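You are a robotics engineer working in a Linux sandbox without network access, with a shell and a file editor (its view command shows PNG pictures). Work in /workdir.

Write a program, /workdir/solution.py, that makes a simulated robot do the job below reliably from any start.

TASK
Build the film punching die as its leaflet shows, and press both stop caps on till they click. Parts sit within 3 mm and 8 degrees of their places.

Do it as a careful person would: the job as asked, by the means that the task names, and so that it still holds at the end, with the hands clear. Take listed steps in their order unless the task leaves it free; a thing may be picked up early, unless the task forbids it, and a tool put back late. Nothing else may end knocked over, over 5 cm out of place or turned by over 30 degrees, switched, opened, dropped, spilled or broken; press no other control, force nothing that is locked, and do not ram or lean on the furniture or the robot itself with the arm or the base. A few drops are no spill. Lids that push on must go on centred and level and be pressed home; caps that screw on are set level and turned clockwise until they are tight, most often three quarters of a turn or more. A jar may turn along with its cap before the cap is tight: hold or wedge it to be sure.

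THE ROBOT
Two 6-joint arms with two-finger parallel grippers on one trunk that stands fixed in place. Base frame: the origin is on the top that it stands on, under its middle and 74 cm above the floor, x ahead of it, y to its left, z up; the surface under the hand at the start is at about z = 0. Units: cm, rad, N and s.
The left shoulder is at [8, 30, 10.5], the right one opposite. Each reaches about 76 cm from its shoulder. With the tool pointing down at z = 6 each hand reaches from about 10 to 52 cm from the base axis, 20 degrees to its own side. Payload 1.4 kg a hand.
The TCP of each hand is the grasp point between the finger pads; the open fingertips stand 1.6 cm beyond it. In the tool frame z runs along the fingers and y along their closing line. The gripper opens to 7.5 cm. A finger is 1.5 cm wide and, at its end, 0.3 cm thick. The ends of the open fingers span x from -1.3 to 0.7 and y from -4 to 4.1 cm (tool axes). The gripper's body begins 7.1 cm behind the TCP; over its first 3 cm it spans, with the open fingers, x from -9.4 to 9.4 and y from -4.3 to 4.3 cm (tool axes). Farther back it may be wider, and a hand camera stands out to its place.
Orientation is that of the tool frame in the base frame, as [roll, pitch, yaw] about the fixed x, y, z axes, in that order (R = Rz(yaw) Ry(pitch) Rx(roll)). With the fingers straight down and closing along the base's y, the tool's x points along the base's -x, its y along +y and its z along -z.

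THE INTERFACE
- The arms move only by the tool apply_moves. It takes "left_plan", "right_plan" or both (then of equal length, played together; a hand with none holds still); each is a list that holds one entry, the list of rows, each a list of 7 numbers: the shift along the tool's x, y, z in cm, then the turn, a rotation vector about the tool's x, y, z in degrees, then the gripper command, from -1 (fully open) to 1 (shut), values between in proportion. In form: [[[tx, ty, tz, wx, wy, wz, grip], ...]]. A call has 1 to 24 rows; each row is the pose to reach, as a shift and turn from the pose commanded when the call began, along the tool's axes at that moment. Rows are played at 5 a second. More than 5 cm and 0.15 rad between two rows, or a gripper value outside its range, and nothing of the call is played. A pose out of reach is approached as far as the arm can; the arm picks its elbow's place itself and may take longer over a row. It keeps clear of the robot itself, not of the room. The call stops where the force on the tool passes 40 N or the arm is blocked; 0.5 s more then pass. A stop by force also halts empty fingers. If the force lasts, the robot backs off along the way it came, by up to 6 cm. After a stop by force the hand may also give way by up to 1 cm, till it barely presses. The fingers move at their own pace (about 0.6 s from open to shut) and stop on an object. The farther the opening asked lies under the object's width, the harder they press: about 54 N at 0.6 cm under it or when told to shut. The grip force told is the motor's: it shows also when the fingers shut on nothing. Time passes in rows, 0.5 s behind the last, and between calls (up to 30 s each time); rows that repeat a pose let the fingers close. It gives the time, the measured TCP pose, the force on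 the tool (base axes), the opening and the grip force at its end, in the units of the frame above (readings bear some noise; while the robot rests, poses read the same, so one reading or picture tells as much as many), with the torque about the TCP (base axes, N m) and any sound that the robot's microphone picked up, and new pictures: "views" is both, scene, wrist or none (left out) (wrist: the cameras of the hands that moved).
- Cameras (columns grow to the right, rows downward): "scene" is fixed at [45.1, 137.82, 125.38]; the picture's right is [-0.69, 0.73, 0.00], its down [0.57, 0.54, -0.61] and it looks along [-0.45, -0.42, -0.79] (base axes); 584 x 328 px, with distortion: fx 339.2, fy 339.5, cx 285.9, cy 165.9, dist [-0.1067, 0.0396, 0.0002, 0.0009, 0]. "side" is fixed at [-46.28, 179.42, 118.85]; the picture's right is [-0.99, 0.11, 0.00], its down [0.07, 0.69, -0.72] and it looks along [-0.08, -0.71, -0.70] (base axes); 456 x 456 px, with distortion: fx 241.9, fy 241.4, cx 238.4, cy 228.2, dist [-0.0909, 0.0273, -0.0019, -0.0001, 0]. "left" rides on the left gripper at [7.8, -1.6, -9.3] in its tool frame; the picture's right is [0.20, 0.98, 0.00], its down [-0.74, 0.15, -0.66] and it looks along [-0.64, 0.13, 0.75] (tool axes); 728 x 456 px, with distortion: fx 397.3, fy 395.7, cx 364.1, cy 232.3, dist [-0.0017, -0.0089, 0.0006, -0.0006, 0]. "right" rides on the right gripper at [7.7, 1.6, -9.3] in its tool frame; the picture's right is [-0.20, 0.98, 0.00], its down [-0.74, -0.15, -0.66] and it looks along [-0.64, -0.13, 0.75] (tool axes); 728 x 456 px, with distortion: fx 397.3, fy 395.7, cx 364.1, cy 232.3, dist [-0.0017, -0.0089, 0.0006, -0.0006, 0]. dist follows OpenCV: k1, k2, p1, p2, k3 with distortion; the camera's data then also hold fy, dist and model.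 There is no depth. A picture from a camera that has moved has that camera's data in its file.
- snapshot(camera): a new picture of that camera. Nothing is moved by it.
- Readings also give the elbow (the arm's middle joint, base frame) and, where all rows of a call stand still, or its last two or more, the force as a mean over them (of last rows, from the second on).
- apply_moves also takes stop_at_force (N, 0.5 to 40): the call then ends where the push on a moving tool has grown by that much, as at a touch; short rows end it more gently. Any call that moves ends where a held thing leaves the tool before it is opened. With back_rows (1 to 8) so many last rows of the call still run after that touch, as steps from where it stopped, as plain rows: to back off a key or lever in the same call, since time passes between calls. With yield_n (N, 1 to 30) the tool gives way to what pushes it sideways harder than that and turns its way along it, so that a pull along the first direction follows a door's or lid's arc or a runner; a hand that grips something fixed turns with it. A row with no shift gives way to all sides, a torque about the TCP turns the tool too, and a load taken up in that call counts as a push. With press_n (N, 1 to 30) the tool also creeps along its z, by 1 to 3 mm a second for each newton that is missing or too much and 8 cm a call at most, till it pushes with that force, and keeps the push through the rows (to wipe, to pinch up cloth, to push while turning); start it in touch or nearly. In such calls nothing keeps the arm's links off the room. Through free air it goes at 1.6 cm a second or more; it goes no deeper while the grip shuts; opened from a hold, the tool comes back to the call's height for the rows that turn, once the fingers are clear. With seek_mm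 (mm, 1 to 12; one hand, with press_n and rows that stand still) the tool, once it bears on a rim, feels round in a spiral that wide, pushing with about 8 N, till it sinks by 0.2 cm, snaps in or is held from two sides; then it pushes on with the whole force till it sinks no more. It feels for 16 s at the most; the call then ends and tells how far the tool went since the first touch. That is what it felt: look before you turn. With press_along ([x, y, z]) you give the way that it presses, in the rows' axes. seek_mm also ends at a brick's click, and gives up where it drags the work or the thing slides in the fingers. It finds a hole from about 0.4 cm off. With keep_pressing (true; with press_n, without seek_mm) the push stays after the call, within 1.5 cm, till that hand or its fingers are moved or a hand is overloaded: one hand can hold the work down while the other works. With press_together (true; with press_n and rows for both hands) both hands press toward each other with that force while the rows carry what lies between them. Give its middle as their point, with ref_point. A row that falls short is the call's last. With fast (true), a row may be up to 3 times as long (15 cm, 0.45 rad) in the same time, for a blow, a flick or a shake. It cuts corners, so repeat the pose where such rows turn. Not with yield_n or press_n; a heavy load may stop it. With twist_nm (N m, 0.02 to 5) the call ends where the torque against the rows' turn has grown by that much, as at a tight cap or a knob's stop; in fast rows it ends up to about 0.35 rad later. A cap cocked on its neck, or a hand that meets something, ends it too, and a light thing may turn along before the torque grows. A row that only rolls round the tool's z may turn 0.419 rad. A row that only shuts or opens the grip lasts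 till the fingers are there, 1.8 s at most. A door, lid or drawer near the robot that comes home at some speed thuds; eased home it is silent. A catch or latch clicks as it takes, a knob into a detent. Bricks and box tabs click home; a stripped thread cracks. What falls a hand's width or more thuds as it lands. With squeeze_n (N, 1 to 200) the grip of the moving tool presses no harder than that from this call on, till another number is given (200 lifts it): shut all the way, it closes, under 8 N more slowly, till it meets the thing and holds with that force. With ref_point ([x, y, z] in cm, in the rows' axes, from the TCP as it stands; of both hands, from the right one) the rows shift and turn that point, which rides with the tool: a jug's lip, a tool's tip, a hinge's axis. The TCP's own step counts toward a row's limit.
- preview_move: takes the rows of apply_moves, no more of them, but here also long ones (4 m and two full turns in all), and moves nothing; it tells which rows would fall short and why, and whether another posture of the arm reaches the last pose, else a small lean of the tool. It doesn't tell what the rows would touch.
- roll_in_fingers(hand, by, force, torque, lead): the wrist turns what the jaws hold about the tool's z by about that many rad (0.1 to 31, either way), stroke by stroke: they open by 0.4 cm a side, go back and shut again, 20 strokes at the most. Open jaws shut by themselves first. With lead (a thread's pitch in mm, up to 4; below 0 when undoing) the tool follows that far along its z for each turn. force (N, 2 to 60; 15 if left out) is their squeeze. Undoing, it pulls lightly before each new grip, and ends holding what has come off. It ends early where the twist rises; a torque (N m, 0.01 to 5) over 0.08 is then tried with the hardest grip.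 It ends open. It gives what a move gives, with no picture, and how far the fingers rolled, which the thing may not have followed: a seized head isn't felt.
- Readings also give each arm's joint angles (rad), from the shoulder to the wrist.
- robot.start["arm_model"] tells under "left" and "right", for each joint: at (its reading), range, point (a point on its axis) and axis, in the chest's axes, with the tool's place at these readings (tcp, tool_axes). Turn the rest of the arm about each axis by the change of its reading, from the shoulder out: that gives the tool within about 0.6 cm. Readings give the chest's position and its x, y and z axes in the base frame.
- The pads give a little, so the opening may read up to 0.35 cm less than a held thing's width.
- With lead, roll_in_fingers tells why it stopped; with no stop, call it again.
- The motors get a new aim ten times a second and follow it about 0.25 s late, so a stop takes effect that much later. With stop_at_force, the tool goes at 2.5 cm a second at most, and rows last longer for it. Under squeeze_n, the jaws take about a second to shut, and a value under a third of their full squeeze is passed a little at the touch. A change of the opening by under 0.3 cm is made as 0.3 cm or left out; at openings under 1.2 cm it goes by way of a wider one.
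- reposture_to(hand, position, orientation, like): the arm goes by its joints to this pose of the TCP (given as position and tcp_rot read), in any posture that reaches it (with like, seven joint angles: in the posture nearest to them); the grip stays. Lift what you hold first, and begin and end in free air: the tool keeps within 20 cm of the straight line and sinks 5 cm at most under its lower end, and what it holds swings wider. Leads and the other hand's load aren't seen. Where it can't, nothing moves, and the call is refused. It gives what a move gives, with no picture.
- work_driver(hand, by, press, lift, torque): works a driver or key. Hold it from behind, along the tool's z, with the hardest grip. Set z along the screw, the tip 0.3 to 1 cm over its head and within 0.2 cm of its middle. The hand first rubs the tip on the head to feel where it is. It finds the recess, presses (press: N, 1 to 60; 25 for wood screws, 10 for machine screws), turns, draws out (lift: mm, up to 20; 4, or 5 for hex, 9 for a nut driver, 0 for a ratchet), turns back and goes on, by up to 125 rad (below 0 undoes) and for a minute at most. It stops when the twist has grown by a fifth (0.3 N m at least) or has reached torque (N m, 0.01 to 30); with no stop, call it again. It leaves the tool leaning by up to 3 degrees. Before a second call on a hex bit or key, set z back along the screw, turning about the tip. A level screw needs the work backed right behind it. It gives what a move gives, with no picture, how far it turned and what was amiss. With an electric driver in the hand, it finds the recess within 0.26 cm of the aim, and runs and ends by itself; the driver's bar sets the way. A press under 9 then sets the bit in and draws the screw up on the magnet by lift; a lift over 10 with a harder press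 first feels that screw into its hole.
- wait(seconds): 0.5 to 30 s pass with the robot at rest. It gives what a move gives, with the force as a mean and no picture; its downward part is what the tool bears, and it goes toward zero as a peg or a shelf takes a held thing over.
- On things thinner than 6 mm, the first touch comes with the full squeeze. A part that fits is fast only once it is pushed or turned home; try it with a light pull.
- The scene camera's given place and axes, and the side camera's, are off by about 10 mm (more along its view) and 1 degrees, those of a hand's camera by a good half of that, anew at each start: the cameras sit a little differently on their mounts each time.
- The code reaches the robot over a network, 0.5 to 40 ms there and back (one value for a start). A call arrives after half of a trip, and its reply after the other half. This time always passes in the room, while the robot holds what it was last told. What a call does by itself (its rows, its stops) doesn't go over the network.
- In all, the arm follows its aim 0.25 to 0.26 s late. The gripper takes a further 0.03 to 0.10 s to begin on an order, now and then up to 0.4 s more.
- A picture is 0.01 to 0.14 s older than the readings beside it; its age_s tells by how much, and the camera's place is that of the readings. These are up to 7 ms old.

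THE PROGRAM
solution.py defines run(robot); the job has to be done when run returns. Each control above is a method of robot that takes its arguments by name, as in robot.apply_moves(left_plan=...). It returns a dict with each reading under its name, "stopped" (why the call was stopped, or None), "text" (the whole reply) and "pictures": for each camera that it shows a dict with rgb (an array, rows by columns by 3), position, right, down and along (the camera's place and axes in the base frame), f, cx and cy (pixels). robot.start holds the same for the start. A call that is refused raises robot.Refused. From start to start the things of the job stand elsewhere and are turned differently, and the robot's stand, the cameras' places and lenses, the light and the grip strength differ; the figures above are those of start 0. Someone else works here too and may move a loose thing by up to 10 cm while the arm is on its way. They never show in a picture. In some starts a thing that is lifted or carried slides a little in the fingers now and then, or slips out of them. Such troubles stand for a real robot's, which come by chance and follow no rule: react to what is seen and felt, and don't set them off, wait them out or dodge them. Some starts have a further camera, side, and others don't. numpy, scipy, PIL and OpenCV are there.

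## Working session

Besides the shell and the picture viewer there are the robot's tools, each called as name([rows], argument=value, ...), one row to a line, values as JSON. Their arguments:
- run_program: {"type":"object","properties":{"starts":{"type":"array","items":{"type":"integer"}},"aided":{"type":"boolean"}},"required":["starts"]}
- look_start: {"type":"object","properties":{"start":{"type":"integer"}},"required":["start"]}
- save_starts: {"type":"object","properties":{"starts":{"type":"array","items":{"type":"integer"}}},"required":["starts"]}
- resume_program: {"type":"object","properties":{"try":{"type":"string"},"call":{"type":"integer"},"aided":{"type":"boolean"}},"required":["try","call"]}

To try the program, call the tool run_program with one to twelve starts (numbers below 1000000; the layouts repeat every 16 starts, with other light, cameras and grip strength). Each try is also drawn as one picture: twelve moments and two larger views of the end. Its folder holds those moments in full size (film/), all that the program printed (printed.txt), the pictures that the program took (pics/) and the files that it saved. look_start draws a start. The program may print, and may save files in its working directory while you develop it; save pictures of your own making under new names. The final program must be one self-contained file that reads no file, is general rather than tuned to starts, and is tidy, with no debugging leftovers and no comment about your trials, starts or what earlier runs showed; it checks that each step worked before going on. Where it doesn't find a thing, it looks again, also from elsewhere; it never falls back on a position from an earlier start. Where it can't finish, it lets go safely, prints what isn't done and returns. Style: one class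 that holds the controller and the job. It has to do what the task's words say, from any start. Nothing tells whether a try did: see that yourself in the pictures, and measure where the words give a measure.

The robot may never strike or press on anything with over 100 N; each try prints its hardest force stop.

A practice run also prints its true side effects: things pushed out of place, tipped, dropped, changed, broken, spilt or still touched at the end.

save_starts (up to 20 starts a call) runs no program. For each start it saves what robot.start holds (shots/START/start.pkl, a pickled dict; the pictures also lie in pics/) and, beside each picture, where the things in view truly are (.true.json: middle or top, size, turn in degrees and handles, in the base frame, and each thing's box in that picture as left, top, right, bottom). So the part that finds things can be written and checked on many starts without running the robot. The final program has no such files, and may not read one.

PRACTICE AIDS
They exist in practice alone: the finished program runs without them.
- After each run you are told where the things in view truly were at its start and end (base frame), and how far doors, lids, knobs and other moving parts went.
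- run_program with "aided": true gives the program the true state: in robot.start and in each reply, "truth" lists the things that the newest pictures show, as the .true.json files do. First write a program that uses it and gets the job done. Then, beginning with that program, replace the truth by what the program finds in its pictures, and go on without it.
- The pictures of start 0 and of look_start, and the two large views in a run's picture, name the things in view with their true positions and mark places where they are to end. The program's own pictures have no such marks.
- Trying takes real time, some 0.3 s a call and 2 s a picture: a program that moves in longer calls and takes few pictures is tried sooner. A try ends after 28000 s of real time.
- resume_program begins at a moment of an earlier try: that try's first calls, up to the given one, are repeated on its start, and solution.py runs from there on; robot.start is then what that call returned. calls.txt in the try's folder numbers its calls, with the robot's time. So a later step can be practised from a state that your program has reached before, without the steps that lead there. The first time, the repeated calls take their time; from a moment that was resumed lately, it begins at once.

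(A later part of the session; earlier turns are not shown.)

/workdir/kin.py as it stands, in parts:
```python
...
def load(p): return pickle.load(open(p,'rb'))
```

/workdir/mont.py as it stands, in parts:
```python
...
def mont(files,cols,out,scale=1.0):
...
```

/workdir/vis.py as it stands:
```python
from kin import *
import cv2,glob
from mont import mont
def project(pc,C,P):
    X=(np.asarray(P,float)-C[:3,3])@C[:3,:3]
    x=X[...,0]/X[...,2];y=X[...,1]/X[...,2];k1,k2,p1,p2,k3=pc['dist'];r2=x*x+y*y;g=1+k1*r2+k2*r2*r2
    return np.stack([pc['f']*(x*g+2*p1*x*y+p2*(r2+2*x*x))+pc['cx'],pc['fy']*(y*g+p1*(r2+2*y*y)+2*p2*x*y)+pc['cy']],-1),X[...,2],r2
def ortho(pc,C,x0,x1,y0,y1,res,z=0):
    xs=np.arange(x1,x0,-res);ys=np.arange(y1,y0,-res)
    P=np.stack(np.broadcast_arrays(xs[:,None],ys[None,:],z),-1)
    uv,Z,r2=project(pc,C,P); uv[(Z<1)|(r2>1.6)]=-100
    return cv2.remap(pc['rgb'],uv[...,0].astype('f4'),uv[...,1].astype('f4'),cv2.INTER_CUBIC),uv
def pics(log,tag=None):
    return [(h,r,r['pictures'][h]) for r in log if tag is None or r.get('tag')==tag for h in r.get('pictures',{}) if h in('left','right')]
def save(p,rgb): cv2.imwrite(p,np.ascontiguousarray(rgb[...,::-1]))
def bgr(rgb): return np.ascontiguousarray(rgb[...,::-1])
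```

```bash
cd /workdir; cat kin.py dev.py edge.py geom.py
```

```text
import numpy as np, pickle
from scipy.spatial.transform import Rotation as Rot
from scipy.optimize import least_squares
def Rm(rpy): return Rot.from_euler('xyz',rpy).as_matrix()
def rv(w): return Rot.from_rotvec(w).as_matrix()
def logR(R): return Rot.from_matrix(R).as_rotvec()
def T(R=np.eye(3),p=(0,0,0)):
    M=np.eye(4);M[:3,:3]=R;M[:3,3]=p;return M
def inv(M): return T(M[:3,:3].T,-M[:3,:3].T@M[:3,3])
def down(yaw=0,pitch=0):
    return Rot.from_euler('z',yaw,degrees=True).as_matrix()@Rot.from_euler('y',-pitch,degrees=True).as_matrix()@np.diag([-1.,1,-1])
IDX=[0,1,3,4,5,6]
def skew(a): return np.array([[0,-a[2],a[1]],[a[2],0,-a[0]],[-a[1],a[0],0]])
class Arm:
    def __init__(s,start,hand):
        m=start['arm_model'][hand]; c=np.array(start['chest position'])
        s.q0=np.array(m['at'])[IDX]; s.rng=np.array(m['range'])[IDX]
        s.pt=np.array(m['point'])[IDX]+c; s.ax=np.array(m['axis'])[IDX]; s.ax/=np.linalg.norm(s.ax,axis=1)[:,None]
        s.K=[skew(a) for a in s.ax]
        s.T0=T(Rot.from_matrix(np.array(m['tool_axes']).T).as_matrix(),np.array(m['tcp'])+c)
        pc=start['pictures'][hand]
        s.cam=inv(tool(start,hand))@campose(pc)
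    def fk(s,q,jac=False):
        M=np.eye(4);P=[];A=[]
        for i in range(6):
            P.append(M[:3,:3]@s.pt[i]+M[:3,3]);A.append(M[:3,:3]@s.ax[i])
            d=q[i]-s.q0[i];K=s.K[i];R=np.eye(3)+np.sin(d)*K+(1-np.cos(d))*K@K
            M=M@T(R,s.pt[i]-R@s.pt[i])
        M=M@s.T0
        if not jac: return M
        P=np.array(P);A=np.array(A)
        return M,np.vstack([np.cross(A,M[:3,3]-P).T,A.T]),P
    def ik(s,G,q=None):
        if q is None:
            q=s.q0.copy(); a=np.arctan2(G[1,3]-s.pt[0][1],G[0,3]-s.pt[0][0]); q[0]=a*s.ax[0][2]
        q=np.array(q,float);W=np.array([1,1,1,20,20,20.])
        for it in range(60):
            M,J,_=s.fk(q,True)
            e=np.r_[G[:3,3]-M[:3,3],logR(G[:3,:3]@M[:3,:3].T)]*W
            if np.linalg.norm(e)<1e-3: break
            J=J*W[:,None]
            dq=np.linalg.solve(J.T@J+1.0*np.eye(6),J.T@e); dq*=min(1,0.4/np.abs(dq).max())
            q=np.clip(q+dq,s.rng[:,0],s.rng[:,1])
        return q,np.linalg.norm(e)
    def margin(s,q): return np.minimum(q-s.rng[:,0],s.rng[:,1]-q).min()
def tool(r,h): return T(Rm(r[h+'_tcp_rot']),r[h+'_position'])
def joints(r,h): return np.array(r[h+'_joint angles'])[IDX]
def campose(pc): return T(Rot.from_matrix(np.array([pc['right'],pc['down'],pc['along']]).T).as_matrix(),pc['position'])
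def load(p): return pickle.load(open(p,'rb'))
from kin import *
import pickle
class Dev:
    def __init__(s,robot):
        s.robot=robot; s.r=robot.start; s.start=robot.start
        s.arm={h:Arm(robot.start,h) for h in('left','right')}
        s.cmd={h:tool(s.r,h) for h in s.arm}; s.g={h:-1 for h in s.arm}
        s.log=[]
    def rec(s,r,**k):
        r=dict(r); r.update(k); r['cmd']={h:s.cmd[h].copy() for h in s.cmd}; s.r=r; s.log.append(r); 
        extra=[l for l in r['text'].split('\n') if not l.startswith(('left_','right_','chest','time_s','left joints','right joints'))]
        if extra: print('NOTE',len(s.log),extra)
        return r
    def play(s,paths,views='none',tag=None,**kw):
        n=max(len(p) for p in paths.values())
        paths={h:list(p)+[p[-1]]*(n-len(p)) for h,p in paths.items()}
        for a in range(0,n,24):
            plans={}
            for h,p in paths.items():
                I=inv(s.cmd[h]); rows=[]
                for M in p[a:a+24]:
                    D=I@M; rows.append([float(v) for v in D[:3,3]]+[float(v) for v in np.degrees(logR(D[:3,:3]))]+[float(s.g[h])])
                plans[h+'_plan']=[rows]; s.cmd[h]=p[a:a+24][-1]
            r=s.robot.apply_moves(**plans,views=views if a+24>=n else 'none',**kw)
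            if r['stopped'] or 'out of reach' in r['text']:
                for h in paths: s.cmd[h]=tool(r,h)
                return s.rec(r,tag=tag)
            r=s.rec(r,tag=tag)
        return r
    def jpath(s,h,q):
        A=s.arm[h]; q0,_=A.ik(s.cmd[h],joints(s.r,h))
        for n in range(1,200):
            P=[s.cmd[h]]+[A.fk(q0+(q-q0)*k/n) for k in range(1,n+1)]
            D=[inv(a)@b for a,b in zip(P,P[1:])]
            if all(np.linalg.norm(d[:3,3])<4.5 and np.linalg.norm(logR(d[:3,:3]))<0.14 for d in D): return P[1:]
    def lpath(s,h,G,step=4.0):
        M=s.cmd[h]; w=logR(M[:3,:3].T@G[:3,:3]); d=G[:3,3]-M[:3,3]
        n=int(max(np.linalg.norm(d)/step,np.linalg.norm(w)/0.13))+1
        return [T(M[:3,:3]@rv(w*k/n),M[:3,3]+d*k/n) for k in range(1,n+1)]
    def jmove(s,qs,hold=1,**kw):
        P={h:s.jpath(h,np.array(q,float)) for h,q in qs.items()}
        return s.play({h:p+p[-1:]*hold for h,p in P.items()},**kw)
    def move(s,h,G,hold=1,step=4.0,**kw):
        p=s.lpath(h,G,step); return s.play({h:p+p[-1:]*hold},**kw)
    def save(s): pickle.dump({'start':s.start,'log':s.log},open('log.pkl','wb'))
from vis import *
def seg(a,b,step=0.25,inset=0.1):
    a,b=np.array(a,float),np.array(b,float);L=np.linalg.norm(b-a);return a,b
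class Shape:
    def __init__(s): s.P=[];s.D=[];s.rods=[];s.boxes=[];s.cyls=[]
    def line(s,a,b,n):
        a,b=np.array(a,float),np.array(b,float);t=(np.arange(n)+1)/(n+1)
        s.P.append(a+t[:,None]*(b-a));s.D.append(np.tile((b-a)/np.linalg.norm(b-a),(n,1)))
    def rect(s,cx,cy,lx,ly,z,nx,ny):
        c=[(cx-lx/2,cy-ly/2,z),(cx+lx/2,cy-ly/2,z),(cx+lx/2,cy+ly/2,z),(cx-lx/2,cy+ly/2,z)]
        for i in range(4): s.line(c[i],c[(i+1)%4],ny if i%2 else nx)
    def ring(s,x,y,r,z,n):
        t=np.arange(n)*2*np.pi/n;s.P.append(np.c_[x+r*np.cos(t),y+r*np.sin(t),z+0*t]);s.D.append(np.c_[-np.sin(t),np.cos(t),0*t])
    def box(s,cx,cy,lx,ly,z0,z1,nx,ny,nz=0,top=True,bottom=True):
        s.boxes.append((cx,cy,lx/2,ly/2,z0,z1))
        if top: s.rect(cx,cy,lx,ly,z1,nx,ny)
        if bottom: s.rect(cx,cy,lx,ly,z0,max(nx//2,2),max(ny//2,2))
        if nz:
            for a in(-1,1):
                for b in(-1,1): s.line((cx+a*lx/2,cy+b*ly/2,z0),(cx+a*lx/2,cy+b*ly/2,z1),nz)
    def rod(s,x,y,r,z0,z1,n): s.rods.append((x,y,r,z0,z1,n));s.cyls.append((x,y,r,z0,z1))
    def points(s,eye):
        P=list(s.P);D=list(s.D)
        for x,y,r,z0,z1,n in s.rods:
            d=eye[:2]-(x,y);a=np.arctan2(d[1],d[0]);b=np.arccos(min(1,r/np.linalg.norm(d)));z=z0+(z1-z0)*(np.arange(n)+1)/(n+1)
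            for g in(a-b,a+b): P.append(np.c_[x+r*np.cos(g)+0*z,y+r*np.sin(g)+0*z,z]);D.append(np.tile([0,0,1.],(n,1)))
        return np.vstack(P),np.vstack(D)
    def hides(s,eye,P,eps=0.03):
        d=P-eye;d=np.where(np.abs(d)<1e-9,1e-9,d);h=np.zeros(len(P),bool)
        for cx,cy,hx,hy,z0,z1 in s.boxes:
            a=(np.array([cx-hx,cy-hy,z0])+eps-eye)/d;b=(np.array([cx+hx,cy+hy,z1])-eps-eye)/d
            t0=np.minimum(a,b).max(1);t1=np.maximum(a,b).min(1);h|=(t0<t1)&(t0<1)&(t1>0)
        for x,y,r,z0,z1 in s.cyls:
            o=eye[:2]-(x,y);A=(d[:,:2]**2).sum(1);B=d[:,:2]@o;Q=B*B-A*(o@o-(r-eps)**2);q=np.sqrt(np.maximum(Q,0))
            a=(z0+eps-eye[2])/d[:,2];b=(z1-eps-eye[2])/d[:,2]
            t0=np.maximum((-B-q)/A,np.minimum(a,b));t1=np.minimum((-B+q)/A,np.maximum(a,b));h|=(Q>0)&(t0<t1)&(t0<1)&(t1>0)
        return h
def ap(M,P): return P@M[:3,:3].T+M[:3,3]
def visible(pc,C,objs,mask):
    out=[]
    for i,(sh,M) in enumerate(objs):
        P,D=sh.points(ap(inv(M),C[:3,3]));W=ap(M,P);uv,Z,r2=project(pc,C,W)
        ok=(Z>1)&(r2<1.5)&(uv[:,0]>4)&(uv[:,0]<723)&(uv[:,1]>4)&(uv[:,1]<451)
        ok[ok]&=~mask[uv[ok,1].round().astype(int),uv[ok,0].round().astype(int)]
        for s2,M2 in objs:
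            if ok.any(): I=inv(M2);ok[ok]&=~s2.hides(ap(I,C[:3,3]),ap(I,W[ok]))
        t=project(pc,C,ap(M,P+0.01*D))[0]-uv;t/=np.linalg.norm(t,axis=1)[:,None]+1e-12
        out.append((ok,uv,np.c_[-t[:,1],t[:,0]]))
    return out
def search(img,uv,n,R,sig):
    s=np.arange(-2*R-4,2*R+5)*.5;t=np.c_[n[:,1],-n[:,0]];prof=0
    for k in(-1,0,1):
        p=(uv+k*t)[:,None]+s[None,:,None]*n[:,None]
        prof=prof+cv2.remap(img,p[...,0].astype('f4'),p[...,1].astype('f4'),cv2.INTER_CUBIC,borderMode=cv2.BORDER_REPLICATE)/3
    g=(prof[:,4:]-prof[:,:-4]+prof[:,3:-1]-prof[:,1:-3])/3;m=np.linalg.norm(g,axis=2);s=s[2:-2]
    rel=m/(np.linalg.norm(prof[:,2:-2],axis=2)*.02+2.5)
    pk=(m[:,1:-1]>=m[:,:-2])&(m[:,1:-1]>m[:,2:]);sc=np.where(pk,np.sqrt(rel[:,1:-1])*np.exp(-.5*(s[1:-1]/sig)**2),0)
    i=sc.argmax(1)+1;k=np.arange(len(uv));a,b,c=m[k,i-1],m[k,i],m[k,i+1]
    off=s[i]+.25*(a-c)/np.minimum(a-2*b+c,-1e-6);w=np.clip((rel[k,i]-.7)/2,0,1)*pk[k,i-1]
    return np.where(w>0,off,0),w
def shift(img,uv,n,R):
    g=cv2.GaussianBlur(img,(0,0),1.5);gx=cv2.Sobel(g,-1,1,0)/8;gy=cv2.Sobel(g,-1,0,1)/8
    S=np.zeros((2*R+1,2*R+1));a=np.round(np.arctan2(n[:,1],n[:,0])/np.pi*12).astype(int)%12
    for k in np.unique(a):
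        t=k*np.pi/12;m=np.linalg.norm(gx*np.cos(t)+gy*np.sin(t),axis=2);m=np.pad(m/(m+5),R)
        for u,v in uv[a==k].round().astype(int): S+=m[v:v+2*R+1,u:u+2*R+1]
    v,u=np.unravel_index(S.argmax(),S.shape);return np.array([u-R,v-R]),S.max()/len(uv)
def step(C,x): return C@T(rv(x[3:]),x[:3])
def draw(pc,C,objs,mask,scale=2):
    im=cv2.resize(bgr(pc['rgb']),None,fx=scale,fy=scale,interpolation=cv2.INTER_CUBIC)
    for ok,uv,n in visible(pc,C,objs,mask):
        for p in uv[ok]: cv2.circle(im,tuple(np.round(((p+.5)*scale-.5)*16).astype(int)),14,(0,255,0),-1,cv2.LINE_AA,4)
    return im
from edge import *
G0=dict(bx=27.,by=39.,bL=20.,bW=9.,bH=2.1,sub=.6,subm=.3,py=7.7,pr=.6,pH=8.7,pc=.17,hy=4.8,hr=.43,sx=3.3,sy=8.7,sr=.38,
 rx=26.,ry=20.,rL=14.,rW=9.,rH=1.5,wx=2.2,wy=4.3,wL=2.6,wW=2.2,qx=2.2,qy=-.3,qL=1.1,ox=2.2,oy=-4.5,orr=.37,rsx=-3.3,rsy=5.8,dc=.1,
 kh=4.8,khr=.46,kwx=2.,kwy=0.,kwL=2.6,kwW=2.2,kqx=-1.2,kqy=0.,kqL=1.1,kox=-3.1,koy=.9,kor=.35,redh=7.7,redr=.65)
def base(g):
    s=Shape();s.box(0,0,g['bW'],g['bL'],g['sub'],g['bH'],20,40,bottom=False)
    s.boxes.append((0,0,g['bW']/2+g['subm'],g['bL']/2+g['subm'],0,g['sub']))
    for a in(-1,1):
        s.rod(0,a*g['py'],g['pr'],g['bH'],g['pH']-g['pc'],14);s.ring(0,a*g['py'],g['pr']-g['pc'],g['pH'],14)
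        s.ring(0,a*g['hy'],g['hr'],g['bH'],20)
        for b in(-1,1): s.ring(b*g['sx'],a*g['sy'],g['sr'],g['bH']+.03,12)
    return s
def rack(g):
    s=Shape();z=g['rH'];s.box(0,0,g['rW'],g['rL'],0,z,18,28)
    s.rect(g['wx'],g['wy'],g['wW'],g['wL'],z,7,7);s.rect(g['qx'],g['qy'],g['qL'],g['qL'],z,4,4);s.ring(g['ox'],g['oy'],g['orr'],z,12)
    for a in(-1,1): s.ring(g['rsx'],a*g['rsy'],g['sr'],z+.03,12)
    return s
def dowel(g):
    s=Shape();s.rod(0,0,.4,1.5,4-g['dc'],8);s.ring(0,0,.4-g['dc'],4,12);return s
def plate(g,h):
    s=Shape();s.box(0,0,12,5.6,0,h,28,14)
    for a in(-1,1): s.ring(a*g['kh'],0,g['khr'],h,16)
    s.rect(g['kwx'],g['kwy'],g['kwL'],g['kwW'],h,7,7);s.rect(g['kqx'],g['kqy'],g['kqL'],g['kqL'],h,4,4);s.ring(g['kox'],g['koy'],g['kor'],h,12)
    return s
def red(g):
    s=Shape();s.box(0,0,18.4,4.8,0,1.2,36,10)
    for a in(-1,1): s.ring(a*g['redh'],0,g['redr'],1.2,20)
    return s
def pose(x,y,yaw=0,z=0): return T(rv([0,0,np.radians(yaw)]),(x,y,z))
def scene(g,things,off=0):
    o=[(base(g),pose(g['bx'],g['by']+off)),(rack(g),pose(g['rx'],g['ry']+off))]+[(dowel(g),pose(23.9,y+off)) for y in(22.4,17.6)]
    for t in things:
        f={'black die plate':lambda:plate(g,1.),'brass guide plate':lambda:plate(g,.8),'red top plate':lambda:red(g)}.get(t['name'])
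        if f: o.append((f(),pose(*t['centre'][:2],t['yaw'])))
    return o
v,u=np.mgrid[:456,:728];MASK=(v>160+np.abs(u-352)*1.1)
```

```bash
cd /workdir; cat vis.py mont.py ba3.py kfit.py solution.py; python3 -c "
import pickle
t=pickle.load(open('truth.pkl','rb'))
for k in t:
    print(k,[(x['name'][:9],[round(v,1) for v in x.get('centre',x.get('top'))[:2]],round(x.get('yaw',0))) for x in t[k] if 'dowel' not in x['name']])
"
```

```text
from kin import *
import cv2,glob
from mont import mont
def project(pc,C,P):
    X=(np.asarray(P,float)-C[:3,3])@C[:3,:3]
    x=X[...,0]/X[...,2];y=X[...,1]/X[...,2];k1,k2,p1,p2,k3=pc['dist'];r2=x*x+y*y;g=1+k1*r2+k2*r2*r2
    return np.stack([pc['f']*(x*g+2*p1*x*y+p2*(r2+2*x*x))+pc['cx'],pc['fy']*(y*g+p1*(r2+2*y*y)+2*p2*x*y)+pc['cy']],-1),X[...,2],r2
def ortho(pc,C,x0,x1,y0,y1,res,z=0):
    xs=np.arange(x1,x0,-res);ys=np.arange(y1,y0,-res)
    P=np.stack(np.broadcast_arrays(xs[:,None],ys[None,:],z),-1)
    uv,Z,r2=project(pc,C,P); uv[(Z<1)|(r2>1.6)]=-100
    return cv2.remap(pc['rgb'],uv[...,0].astype('f4'),uv[...,1].astype('f4'),cv2.INTER_CUBIC),uv
def pics(log,tag=None):
    return [(h,r,r['pictures'][h]) for r in log if tag is None or r.get('tag')==tag for h in r.get('pictures',{}) if h in('left','right')]
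def save(p,rgb): cv2.imwrite(p,np.ascontiguousarray(rgb[...,::-1]))
def bgr(rgb): return np.ascontiguousarray(rgb[...,::-1])
import cv2,numpy as np,sys
def mont(files,cols,out,scale=1.0):
    ims=[cv2.imread(f) if isinstance(f,str) else f for f in files]
    ims=[cv2.resize(i,None,fx=scale,fy=scale,interpolation=cv2.INTER_AREA if scale<1 else cv2.INTER_CUBIC) if scale!=1 else i for i in ims]
    h=max(i.shape[0] for i in ims);w=max(i.shape[1] for i in ims)
    rows=(len(ims)+cols-1)//cols
    M=np.zeros((rows*h,cols*w,3),np.uint8)
    for k,i in enumerate(ims):
        r,c=divmod(k,cols);M[r*h:r*h+i.shape[0],c*w:c*w+i.shape[1]]=i
    cv2.imwrite(out,M)
if __name__=='__main__':
    mont(sys.argv[4:],int(sys.argv[2]),sys.argv[1],float(sys.argv[3]))
from ba import *
TR=load('truth.pkl');OFF=[0,-30,-10,-30,-40,0,-20,-40,-40,-40,-10,-30,-10,-30,-40,-30]
g=load('g2.pkl');g.update(bx=27.5,by=40.5,bL=19.2,bW=8.4,bH=2.2,py=7.8,hy=5.,sx=3.2,sy=8.4,rx=26.5,ry=20.,rL=13.2,rW=8.8,rH=1.6,pH=8.5)
if __name__=='__main__':
  out={}
  for k in (9,5,3):
    D=load(f'runs/009_start{k}/log.pkl');o=scene(g,[],OFF[k]);sf=lambda g,key:o
    views=[]
    for h,r,pc in pics(D['log']):
        if r['tag'] in('rand','step','step0'):
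            v=mkview(pc,0,o,R=60)
            if v: v['h']=h;v['r']={a:b for a,b in r.items() if a not in('pictures','truth')};views.append(v)
    ba(views,sf,g,[],[(20,12,0)]*4+[(12,8,0)]*3+[(8,4,0)]*3+[(4,2,0)]*3+[(3,1.2,0)]*4,verbose=False,prior=(2,.1))
    print(k,[round(float(v['res']),2) for v in views if v['r']['tag']=='rand'])
    out[k]=[{a:b for a,b in v.items() if a not in('img','pc','mask')} for v in views]
  pickle.dump(out,open('poses9.pkl','wb'))
from ba3 import *
O=load('poses9.pkl')
np.set_printoptions(precision=2)
def gtau(A,q):
    M,J,P=A.fk(q,True);ax=J[3:].T
    ms=[((P[1]+P[2])/2,1.5,1),((P[2]+P[3])/2,1.0,2),(P[3]*.5+P[4]*.5,.45,3),(P[4]*.5+P[5]*.5,.4,4),(ap(M,np.array([-3.,0,-10])),.8,5)]
    return np.array([sum(ax[j]@np.cross((c-P[j])/100,[0,0,-9.81*m]) for c,m,l in ms if l>=j) for j in range(6)])
for k in O:
  for h in('left','right'):
    V=[v for v in O[k] if v['h']==h and v['r']['tag']=='rand' and v['res']<.24 and v['n']>100]
    if not V: continue
    A=Arm(load(f'shots/{k}/start.pkl'),h)
    Q=[];S=[];TAU=[]
    for v in V:
        q,_=A.ik(tool(v['r'],h),joints(v['r'],h));qc,_=A.ik(v['r']['cmd'][h],q);Q.append(q);S.append(qc-q);TAU.append(gtau(A,q))
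    if k==9: print('lag',np.abs(S).mean(0)*1e3,np.mean(S,0)*1e3,'tau',np.mean(TAU,0),np.std(TAU,0))
    for name,use in(('off+cam',0),('+sag',1),('+sag+lag',2),('+sag+gain',3)):
        def res(x,raw=False):
            out=[];B=T(rv(x[24:27]),x[27:30])
            for v,q,s,t in zip(V,Q,S,TAU):
                dq=x[:6]+(use>0)*x[12:18]*t+(use==2)*x[18:24]*np.tanh(s/.002)+(use==3)*x[18:24]*(q-A.q0)
                M=A.fk(q+dq)@A.cam@T(rv(x[9:12]),x[6:9]);D=inv(v['C'])@M
                if raw: E=inv(v['C']@inv(A.cam))@M@inv(A.cam);out.append(np.r_[v['C'][:3,:3]@A.cam[:3,:3].T@E[:3,3]*10,np.degrees(v['C'][:3,:3]@logR(D[:3,:3]))])
                else: out.append(np.r_[D[:3,3]/.05,logR(D[:3,:3])/.003])
            if raw: return np.array(out)
            return np.r_[np.concatenate(out),x/np.r_[[.1]*6,[.6]*3,[.012]*3,[.05]*6,[.02]*6,[.01]*3,[.3]*3]]
        o=least_squares(res,np.zeros(30),loss='soft_l1');x=o.x
        print(k,h,len(V),name,'rms',res(x,True).std(0),'\n     off',np.degrees(x[:6]),'cam',x[6:9],np.degrees(x[9:12]),'sag',np.degrees(x[12:18]) if use else '',np.degrees(x[18:24]) if use>1 else '')
import sys; sys.path.insert(0,'/workdir')
from dev import *
def aim(d,h,P,dist,yaw,pitch,px=(364,110),roll=0):
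    A=d.arm[h]; R=down(yaw,pitch)@rv([np.radians(roll),0,0]); ray=np.array([(px[0]-364)/397,(px[1]-232)/397,1]); ray/=np.linalg.norm(ray)
    loc=A.cam[:3,3]+A.cam[:3,:3]@ray*dist
    return T(R,np.array(P)-R@loc)
def run(robot):
    d=Dev(robot); rng=np.random.default_rng(1)
    off=[t for t in robot.start['truth'] if t['name']=='cracked screen'][0]['centre'][1]-.5
    for g in (-1,0,1):
        d.g={'left':g,'right':g}; d.play({h:[d.cmd[h]]*4 for h in d.cmd},views='wrist',tag='fingers')
    home=[0,-0.1,1.72,1.44,1.57,0]
    d.jmove({'left':home,'right':home})
    for h in ('left','right'):
        A=d.arm[h]
        if abs(A.pt[0][1]-off-30)>35: continue
        n=0
        while n<30:
            P=(27+rng.uniform(-4,4),off+rng.uniform(17,47),2); a=np.degrees(np.arctan2(P[1]-A.pt[0][1],P[0]-6))
            G=aim(d,h,P,rng.uniform(20,30),a+rng.uniform(-105,105),rng.uniform(-5,20),roll=rng.uniform(-15,15)); q,e=A.ik(G)
            if e>.01 or G[2,3]<12.5 or A.margin(q)<.04 or q[2]>2.15: continue
            d.jmove({h:q},views='wrist',hold=2,tag='rand'); n+=1
        G=T(down(np.degrees(np.arctan2(off+36-A.pt[0][1],21))*.5),(29,off+36,12.5)); d.move(h,G,views='wrist',tag='step0',hold=3)
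        for ax in range(3):
            for s in [1]*6+[-1]*10+[1]*4:
                G=G.copy(); G[ax,3]+=.1*s; d.move(h,G,views='wrist',tag='step',hold=1)
        d.jmove({h:home})
    d.save()
0 [('black die', [34.2, 64.0], 168), ('brass gui', [10.4, 52.2], 57), ('red top p', [40.8, 29.3], 58), ('window pu', [40.3, 52.3], 51), ('yellow di', [13.7, 26.8], -72), ('yellow di', [18.9, 9.0], 141), ('black sto', [48.5, 12.4], 107), ('black sto', [39.5, 10.8], -126), ('scrap tra', [31.5, -39.0], -90), ('black fro', [28.0, -19.0], -90), ('new scree', [28.0, -19.0], -90), ('display l', [58.9, -19.0], -90), ('punching ', [61.6, 36.2], -88), ('cracked s', [25.5, 0.5], -87), ('yellow pl', [21.7, 83.5], 180), ('green plu', [17.6, 84.8], 180), ('blue plug', [29.9, 84.3], -180), ('square pu', [18.4, 18.5], 82), ('pilot pun', [35.2, 14.3], -44), ('panel bac', [28.0, -19.0], -90), ('silver th', [28.0, -24.6], -90), ('clear cov', [28.0, -19.0], -90), ('silver th', [28.0, -13.4], -90)]
1 [('black die', [35.2, 36.0], 3), ('brass gui', [12.7, 6.4], -174), ('red top p', [41.1, 12.6], 70), ('window pu', [25.7, 27.8], 27), ('square pu', [16.4, -5.9], 11), ('yellow di', [36.4, -3.6], 118), ('yellow di', [36.2, -14.5], 96), ('black sto', [41.9, -2.4], -146), ('black sto', [14.8, -13.5], -162), ('cracked s', [25.5, -29.5], -87), ('silver th', [28.0, -43.4], -90), ('black fro', [28.0, -49.0], -90), ('clear cov', [28.0, -49.0], -90), ('new scree', [28.0, -49.0], -90), ('panel bac', [28.0, -49.0], -90), ('display l', [58.9, -49.0], -90), ('yellow pl', [21.7, 53.5], 180), ('green plu', [17.6, 54.8], 180), ('black plu', [25.8, 55.5], 180), ('blue plug', [29.9, 54.3], -180), ('punching ', [60.2, 3.4], -83), ('pilot pun', [8.0, -13.3], -142), ('red plug', [34.0, 56.3], 180)]
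2 [('black die', [36.4, 55.6], 81), ('brass gui', [15.8, 46.7], 17), ('red top p', [38.5, 33.1], -88), ('window pu', [38.3, 19.4], -102), ('square pu', [14.9, 28.3], -124), ('yellow di', [43.6, 2.2], -87), ('yellow di', [48.3, 23.4], -82), ('black sto', [16.6, 10.4], 55), ('black sto', [42.9, 20.6], -64), ('black fro', [28.0, -29.0], -90), ('silver th', [28.0, -23.4], -90), ('display l', [58.9, -29.0], -90), ('punching ', [62.2, 37.5], -90), ('scrap tra', [31.5, -49.0], -90), ('cracked s', [25.5, -9.5], -87), ('yellow pl', [21.7, 73.5], 180), ('blue plug', [29.9, 74.3], -180), ('green plu', [17.6, 74.8], 180), ('pilot pun', [9.4, 1.3], -96), ('silver th', [28.0, -34.6], -90), ('clear cov', [28.0, -29.0], -90), ('new scree', [28.0, -29.0], -90), ('panel bac', [28.0, -29.0], -90)]
3 [('black die', [13.2, 2.3], 140), ('brass gui', [34.0, 29.7], 168), ('red top p', [38.5, 11.0], -90), ('window pu', [15.1, 24.4], -78), ('yellow di', [46.5, -1.5], 104), ('yellow di', [19.6, -16.4], -93), ('black sto', [47.7, 15.7], -6), ('cracked s', [25.5, -29.5], -87), ('silver th', [28.0, -43.4], -90), ('black fro', [28.0, -49.0], -90), ('new scree', [28.0, -49.0], -90), ('panel bac', [28.0, -49.0], -90), ('punching ', [62.3, 17.1], -90), ('display l', [58.9, -49.0], -90), ('silver th', [28.0, -54.6], -90), ('scrap tra', [31.5, -69.0], -90), ('yellow pl', [21.7, 53.5], 180), ('green plu', [17.6, 54.8], 180), ('black plu', [25.8, 55.5], 180), ('blue plug', [29.9, 54.3], -180), ('red plug', [34.0, 56.3], 180), ('pilot pun', [31.2, -2.5], 71), ('black sto', [17.2, -9.8], 20), ('square pu', [41.9, -5.3], 127)]
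4 [('black die', [37.5, 20.1], -155), ('brass gui', [10.2, 5.5], 75), ('red top p', [38.0, -0.1], -87), ('window pu', [44.0, -20.5], 136), ('square pu', [17.7, -2.9], -13), ('yellow di', [45.6, 12.1], 103), ('yellow di', [44.6, -2.8], -173), ('black sto', [39.8, -14.5], -137), ('black sto', [11.2, -16.3], -41), ('cracked s', [25.5, -39.5], -87), ('red plug', [34.0, 46.3], 180), ('blue plug', [29.9, 44.3], -180), ('black plu', [25.8, 45.5], 180), ('yellow pl', [21.7, 43.5], 180), ('silver th', [28.0, -53.4], -90), ('punching ', [58.3, 6.6], -90), ('black fro', [28.0, -59.0], -90), ('green plu', [17.6, 44.8], 180), ('clear cov', [28.0, -59.0], -90), ('new scree', [28.0, -59.0], -90), ('panel bac', [28.0, -59.0], -90), ('pilot pun', [34.4, -22.1], 19)]
5 [('black die', [26.0, 60.5], 130), ('brass gui', [13.0, 45.6], -73), ('red top p', [38.7, 54.0], -91), ('window pu', [39.0, 26.0], 60), ('yellow di', [49.0, 12.4], 126), ('black sto', [39.5, 40.1], 122), ('scrap tra', [31.5, -39.0], -90), ('black fro', [28.0, -19.0], -90), ('display l', [58.9, -19.0], -90), ('punching ', [59.2, 42.2], -82), ('cracked s', [25.5, 0.5], -87), ('square pu', [20.6, 36.9], -57), ('pilot pun', [22.3, 42.8], 77), ('black sto', [14.8, 28.2], -94), ('yellow pl', [21.7, 83.5], 180), ('green plu', [17.6, 84.8], 180), ('blue plug', [29.9, 84.3], -180), ('yellow di', [16.0, 11.8], -131), ('new scree', [28.0, -19.0], -90), ('panel bac', [28.0, -19.0], -90), ('silver th', [28.0, -13.4], -90), ('silver th', [28.0, -24.6], -90), ('clear cov', [28.0, -19.0], -90)]
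6 [('black die', [38.8, 36.4], 89), ('brass gui', [21.8, 41.4], 65), ('red top p', [41.8, 12.4], -75), ('window pu', [10.3, 1.1], 43), ('square pu', [52.6, -1.3], -123), ('yellow di', [33.7, 9.8], 46), ('yellow di', [5.9, 13.2], 15), ('black sto', [38.0, 25.1], 64), ('black sto', [47.1, -7.3], -12), ('silver th', [28.0, -33.4], -90), ('black fro', [28.0, -39.0], -90), ('cracked s', [25.5, -19.5], -87), ('punching ', [60.1, 24.2], -96), ('display l', [58.9, -39.0], -90), ('scrap tra', [31.5, -59.0], -90), ('yellow pl', [21.7, 63.5], 180), ('green plu', [17.6, 64.8], 180), ('black plu', [25.8, 65.5], 180), ('blue plug', [29.9, 64.3], -180), ('pilot pun', [17.8, 7.9], 89), ('clear cov', [28.0, -39.0], -90), ('new scree', [28.0, -39.0], -90)]
7 [('black die', [32.2, 23.4], 108), ('brass gui', [17.6, 21.3], 164), ('red top p', [42.7, 3.4], -80), ('window pu', [40.2, -17.8], -163), ('pilot pun', [47.0, -12.9], 24), ('yellow di', [14.1, -1.9], 38), ('yellow di', [20.6, -11.8], 4), ('black sto', [51.0, -22.3], 17), ('cracked s', [25.5, -39.5], -87), ('red plug', [34.0, 46.3], 180), ('blue plug', [29.9, 44.3], -180), ('silver th', [28.0, -53.4], -90), ('punching ', [61.3, 9.6], -88), ('black fro', [28.0, -59.0], -90), ('new scree', [28.0, -59.0], -90), ('panel bac', [28.0, -59.0], -90), ('silver th', [28.0, -64.6], -90), ('black plu', [25.8, 45.5], 180), ('green plu', [17.6, 44.8], 180), ('yellow pl', [21.7, 43.5], 180), ('black sto', [14.4, -22.7], 141), ('clear cov', [28.0, -59.0], -90), ('square pu', [54.6, -19.9], 85)]
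8 [('black die', [32.4, 19.5], 71), ('brass gui', [13.5, 3.7], 109), ('red top p', [43.7, 4.1], -86), ('window pu', [43.2, -33.8], 30), ('yellow di', [38.7, -20.5], -87), ('black sto', [42.5, -23.3], 6), ('cracked s', [25.5, -39.5], -87), ('red plug', [34.0, 46.3], 180), ('blue plug', [29.9, 44.3], -180), ('display l', [58.9, -59.0], -90), ('punching ', [59.6, -0.5], -93), ('wiring ch', [63.9, 65.2], -90), ('green plu', [17.6, 44.8], 180), ('black plu', [25.8, 45.5], 180), ('yellow pl', [21.7, 43.5], 180), ('pilot pun', [22.0, -1.1], -123), ('black sto', [36.9, 7.6], -21), ('square pu', [38.0, -1.7], -177), ('silver th', [28.0, -53.4], -90), ('black fro', [28.0, -59.0], -90), ('clear cov', [28.0, -59.0], -90), ('yellow di', [6.2, -10.1], -156)]
9 [('black die', [34.0, 23.4], -74), ('brass gui', [18.0, 19.4], 128), ('red top p', [41.8, 2.8], -72), ('window pu', [38.5, -12.8], -53), ('yellow di', [15.6, 5.8], -165), ('yellow di', [17.5, -18.1], 105), ('black sto', [33.2, 2.6], -24), ('black sto', [37.1, -20.7], -35), ('cracked s', [25.5, -39.5], -87), ('red plug', [34.0, 46.3], 180), ('blue plug', [29.9, 44.3], -180), ('black plu', [25.8, 45.5], 180), ('yellow pl', [21.7, 43.5], 180), ('green plu', [17.6, 44.8], 180), ('punching ', [59.2, -3.8], -91), ('black fro', [28.0, -59.0], -90), ('new scree', [28.0, -59.0], -90), ('square pu', [21.2, -0.6], -113), ('panel bac', [28.0, -59.0], -90), ('pilot pun', [18.2, -12.1], -93), ('display l', [58.9, -59.0], -90)]
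10 [('black die', [36.0, 55.6], -132), ('brass gui', [9.2, 49.2], 42), ('red top p', [40.2, 36.7], 110), ('window pu', [17.6, 16.2], 128), ('square pu', [51.1, 7.0], -64), ('yellow di', [41.1, 18.5], 98), ('black sto', [38.1, 23.7], -128), ('black fro', [28.0, -29.0], -90), ('new scree', [28.0, -29.0], -90), ('display l', [58.9, -29.0], -90), ('punching ', [61.0, 32.5], -92), ('scrap tra', [31.5, -49.0], -90), ('cracked s', [25.5, -9.5], -87), ('blue plug', [29.9, 74.3], -180), ('yellow pl', [21.7, 73.5], 180), ('green plu', [17.6, 74.8], 180), ('black plu', [25.8, 75.5], 180), ('red plug', [34.0, 76.3], 180), ('yellow di', [9.3, 10.6], -35), ('pilot pun', [41.0, 5.8], -133), ('black sto', [51.0, 1.6], -89), ('silver th', [28.0, -34.6], -90), ('clear cov', [28.0, -29.0], -90), ('silver th', [28.0, -23.4], -90), ('panel bac', [28.0, -29.0], -90)]
11 [('black die', [41.7, 30.2], -116), ('brass gui', [13.8, 7.7], -4), ('red top p', [29.2, 39.7], 93), ('window pu', [33.1, 25.2], -44), ('yellow di', [15.8, 18.4], 55), ('yellow di', [18.8, -2.4], -11), ('black sto', [45.2, 15.0], 93), ('cracked s', [25.5, -29.5], -87), ('silver th', [28.0, -43.4], -90), ('black fro', [28.0, -49.0], -90), ('clear cov', [28.0, -49.0], -90), ('new scree', [28.0, -49.0], -90), ('panel bac', [28.0, -49.0], -90), ('display l', [58.9, -49.0], -90), ('punching ', [61.1, 10.7], -88), ('silver th', [28.0, -54.6], -90), ('yellow pl', [21.7, 53.5], 180), ('green plu', [17.6, 54.8], 180), ('black plu', [25.8, 55.5], 180), ('blue plug', [29.9, 54.3], -180), ('red plug', [34.0, 56.3], 180), ('square pu', [8.5, 0.8], 80), ('pilot pun', [15.3, -3.9], -176), ('black sto', [9.3, -10.9], -86)]
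12 [('black die', [9.7, 47.1], 48), ('brass gui', [26.7, 53.2], 174), ('red top p', [36.3, 21.0], -90), ('window pu', [52.6, 5.1], 48), ('yellow di', [45.6, 11.6], -87), ('yellow di', [8.5, 10.3], 99), ('black sto', [36.9, 43.6], -56), ('black sto', [36.0, 33.3], 103), ('black fro', [28.0, -29.0], -90), ('silver th', [28.0, -34.6], -90), ('silver th', [28.0, -23.4], -90), ('display l', [58.9, -29.0], -90), ('punching ', [60.4, 40.1], -92), ('scrap tra', [31.5, -49.0], -90), ('cracked s', [25.5, -9.5], -87), ('yellow pl', [21.7, 73.5], 180), ('black plu', [25.8, 75.5], 180), ('green plu', [17.6, 74.8], 180), ('square pu', [15.1, 14.8], -51), ('pilot pun', [44.3, -3.9], -37), ('clear cov', [28.0, -29.0], -90), ('new scree', [28.0, -29.0], -90), ('panel bac', [28.0, -29.0], -90)]
13 [('black die', [40.8, 20.7], 128), ('brass gui', [20.4, 31.9], 172), ('red top p', [41.4, -11.6], 97), ('window pu', [32.9, -21.1], 61), ('yellow di', [44.9, 2.4], 91), ('yellow di', [36.6, 6.3], -160), ('cracked s', [25.5, -29.5], -87), ('silver th', [28.0, -43.4], -90), ('black fro', [28.0, -49.0], -90), ('new scree', [28.0, -49.0], -90), ('panel bac', [28.0, -49.0], -90), ('display l', [58.9, -49.0], -90), ('punching ', [58.8, 9.5], -87), ('silver th', [28.0, -54.6], -90), ('scrap tra', [31.5, -69.0], -90), ('square pu', [14.6, 14.9], -163), ('black sto', [18.5, 19.6], 155), ('yellow pl', [21.7, 53.5], 180), ('green plu', [17.6, 54.8], 180), ('black plu', [25.8, 55.5], 180), ('blue plug', [29.9, 54.3], -180), ('pilot pun', [18.8, 6.5], -87), ('black sto', [34.0, -15.4], 82), ('clear cov', [28.0, -49.0], -90)]
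14 [('black die', [40.1, 15.8], 85), ('brass gui', [12.3, 11.3], 82), ('red top p', [23.7, 23.4], 83), ('window pu', [43.3, -8.5], -115), ('yellow di', [13.1, 0.9], -25), ('yellow di', [19.5, -11.2], 160), ('black sto', [44.0, -17.2], 133), ('cracked s', [25.5, -39.5], -87), ('red plug', [34.0, 46.3], 180), ('silver th', [28.0, -53.4], -90), ('black fro', [28.0, -59.0], -90), ('new scree', [28.0, -59.0], -90), ('panel bac', [28.0, -59.0], -90), ('punching ', [61.1, -1.9], -95), ('display l', [58.9, -59.0], -90), ('silver th', [28.0, -64.6], -90), ('green plu', [17.6, 44.8], 180), ('black plu', [25.8, 45.5], 180), ('yellow pl', [21.7, 43.5], 180), ('blue plug', [29.9, 44.3], -180), ('pilot pun', [35.3, 2.5], 142), ('square pu', [16.9, -20.0], -31), ('black sto', [12.4, -19.1], -152), ('clear cov', [28.0, -59.0], -90)]
15 [('black die', [8.8, 14.6], -2), ('brass gui', [28.1, 31.2], -45), ('red top p', [39.0, 11.5], -89), ('window pu', [44.8, -9.9], 39), ('square pu', [39.6, -10.6], 173), ('yellow di', [45.0, 12.1], 90), ('yellow di', [13.9, 6.0], 44), ('black sto', [39.7, -4.7], -168), ('black sto', [45.2, 0.5], -24), ('cracked s', [25.5, -29.5], -87), ('silver th', [28.0, -43.4], -90), ('black fro', [28.0, -49.0], -90), ('new scree', [28.0, -49.0], -90), ('panel bac', [28.0, -49.0], -90), ('display l', [58.9, -49.0], -90), ('punching ', [59.0, 5.3], -89), ('pilot pun', [18.7, 16.2], 129), ('yellow pl', [21.7, 53.5], 180), ('green plu', [17.6, 54.8], 180), ('black plu', [25.8, 55.5], 180), ('blue plug', [29.9, 54.3], -180), ('clear cov', [28.0, -49.0], -90), ('silver th', [28.0, -54.6], -90)]
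```

View /workdir/start0/pics/000_left.png

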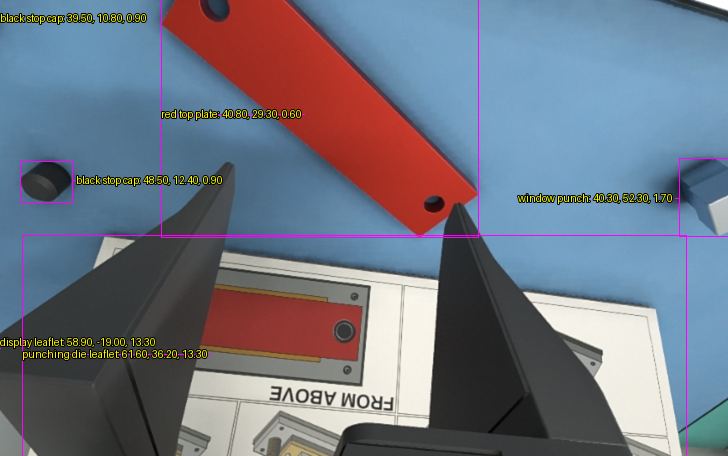

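```bash
cd /workdir; ls v | head -80; ls runs; ls runs/008_start0 runs/008_start0/pics
```

```text
a.png
b.png
c.png
002_start0
003_start9
004_start9
005_start0
005_start1
005_start2
005_start3
005_start4
005_start5
005_start6
005_start7
006_start10
006_start11
006_start12
006_start13
006_start14
006_start15
006_start8
006_start9
007_start0
008_start0
009_start3
009_start5
009_start9
runs/008_start0:
calls.txt
film
film.png
log.pkl
pics
printed.txt
solution.py

runs/008_start0/pics:
000_left.json
000_left.png
000_right.json
000_right.png
000_scene.json
000_scene.png
000_side.json
000_side.png
003_left.json
003_left.png
007_left.json
007_left.png
011_left.json
011_left.png
014_left.json
014_left.png
018_left.json
018_left.png
022_left.json
022_left.png
025_left.json
025_left.png
029_left.json
029_left.png
033_left.json
033_left.png
037_left.json
037_left.png
040_left.json
040_left.png
044_left.json
044_left.png
048_left.json
048_left.png
051_left.json
051_left.png
055_left.json
055_left.png
059_left.json
059_left.png
062_left.json
062_left.png
066_left.json
066_left.png
070_left.json
070_left.png
074_left.json
074_left.png
078_left.json
078_left.png
081_left.json
081_left.png
085_left.json
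085_left.png
089_left.json
089_left.png
092_left.json
092_left.png
096_left.json
096_left.png
099_left.json
099_left.png
103_left.json
103_left.png
107_left.json
107_left.png
110_left.json
110_left.png
114_left.json
114_left.png
118_left.json
118_left.png
121_left.json
121_left.png
```

```bash
cd /workdir; cat > /tmp/a.py <<'E'
import sys; sys.path.insert(0,'/workdir')
from vis import *
D=load('runs/008_start0/log.pkl')
from collections import Counter
P=pics(D['log'])
print(Counter(r['tag'] for h,r,pc in P))
ims=[]
for tag in('base','window','pilot','square','cap','spring'):
    L=[p for p in P if p[1]['tag']==tag]
    for h,r,pc in L[:3]:
        ims.append(bgr(pc['rgb'])[0:240,180:540])
mont(ims,3,'v/a.png',1.3)
E
python3 /tmp/a.py
```

```text
Counter({'base': 9, 'leaf': 5, 'rack': 4, 'window': 2, 'pilot': 2, 'cap': 2, 'spring': 2, 'square': 2, 'brass': 2, 'red': 2, 'black': 1})
```

View /workdir/v/a.png

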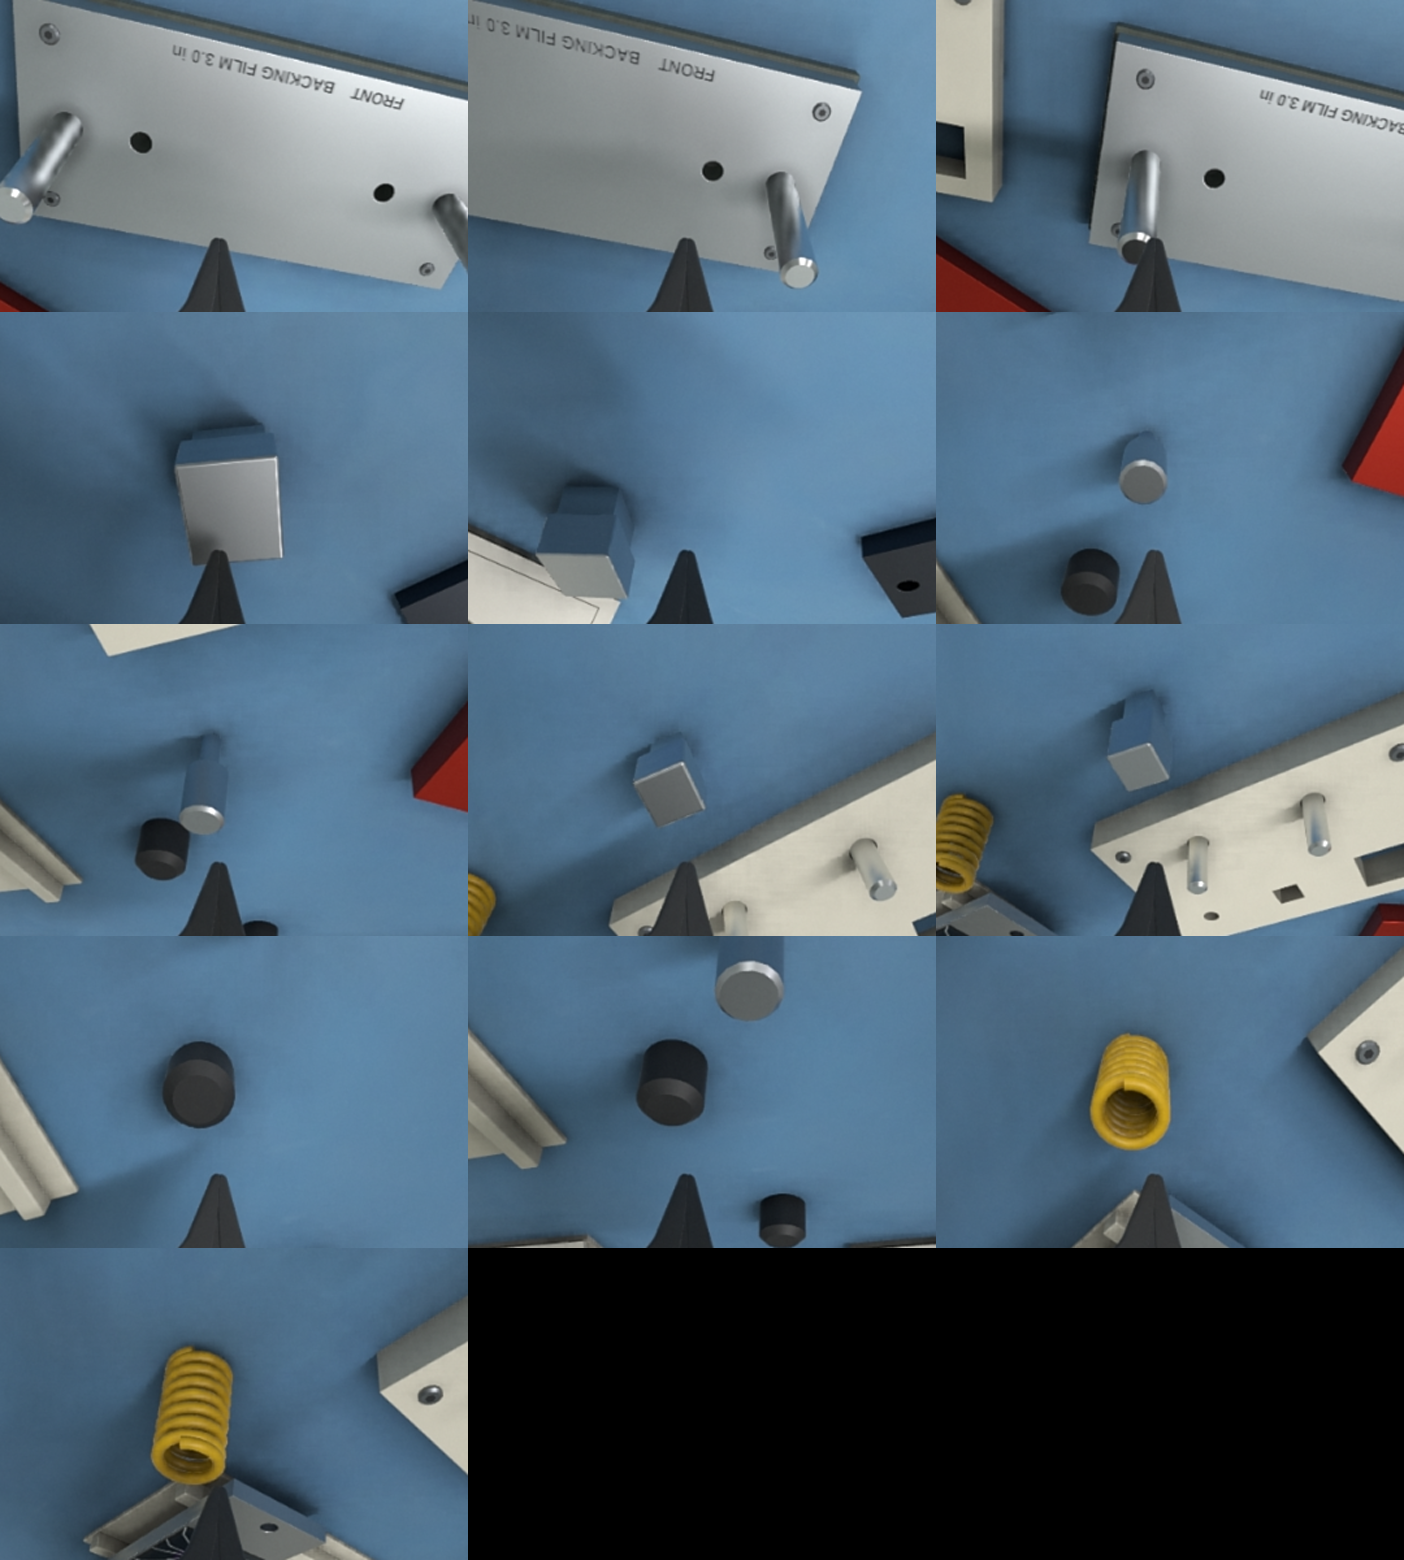

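```bash
cd /workdir; cat > /tmp/a.py <<'E'
import sys; sys.path.insert(0,'/workdir')
from vis import *
D=load('runs/008_start0/log.pkl')
P=pics(D['log'],'leaf')
mont([bgr(pc['rgb'])[::-1,::-1].copy() for h,r,pc in P[:4]],2,'v/a.png',1.1)
import json
t=json.load(open(glob.glob('shots/0/pics/*left.true.json')[0])); 
print(json.dumps(t)[:1500])
E
python3 /tmp/a.py
```

```text
{"time_s": 0.0, "things": [{"name": "black die plate", "centre": [34.2, 64.0, 0.5], "size": [12.0, 5.6, 1.0], "yaw": 168.0, "tilt": 0, "foot_top_z": [0.0, 1.0]}, {"name": "brass guide plate", "centre": [10.4, 52.2, 0.4], "size": [12.0, 5.6, 0.8], "yaw": 57.0, "tilt": 0, "foot_top_z": [0.0, 0.8]}, {"name": "red top plate", "centre": [40.8, 29.3, 0.6], "size": [18.4, 4.8, 1.2], "yaw": 58.0, "tilt": 0, "foot_top_z": [0.0, 1.2], "box": [161, -4, 478, 237]}, {"name": "window punch", "centre": [40.3, 52.3, 1.7], "size": [3.0, 2.6, 3.3], "yaw": 51.0, "tilt": 0, "foot_top_z": [0.0, 3.3], "box": [679, 158, 743, 236]}, {"name": "yellow die spring", "centre": [13.7, 26.8, 1.9], "size": [2.1, 2.1, 3.8], "yaw": -72.0, "tilt": 0, "foot_top_z": [0.0, 3.8]}, {"name": "yellow die spring", "centre": [18.9, 9.0, 1.9], "size": [2.1, 2.1, 3.8], "yaw": 141.0, "tilt": 0, "foot_top_z": [0.0, 3.8]}, {"name": "black stop cap", "centre": [48.5, 12.4, 0.9], "size": [2.0, 2.0, 1.8], "yaw": 107.0, "tilt": 0, "foot_top_z": [0.0, 1.8], "box": [20, 161, 72, 202]}, {"name": "black stop cap", "centre": [39.5, 10.8, 0.9], "size": [2.0, 2.0, 1.8], "yaw": -126.0, "tilt": 0, "foot_top_z": [0.0, 1.8], "box": [-14, 3, -3, 35]}, {"name": "scrap tray", "centre": [31.5, -39.0, 1.1], "size": [12.0, 19.0, 2.2], "yaw": -90.0, "tilt": 0, "foot_top_z": [0.0, 2.2]}, {"name": "black front bezel", "centre": [28.0, -19.0, 3.8], "size": [13.2, 6.0, 0.8],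 "yaw": -90.0, "tilt": 0, "foot_top_z": [3.4, 4.2]}, {"name": "new screen", 
```

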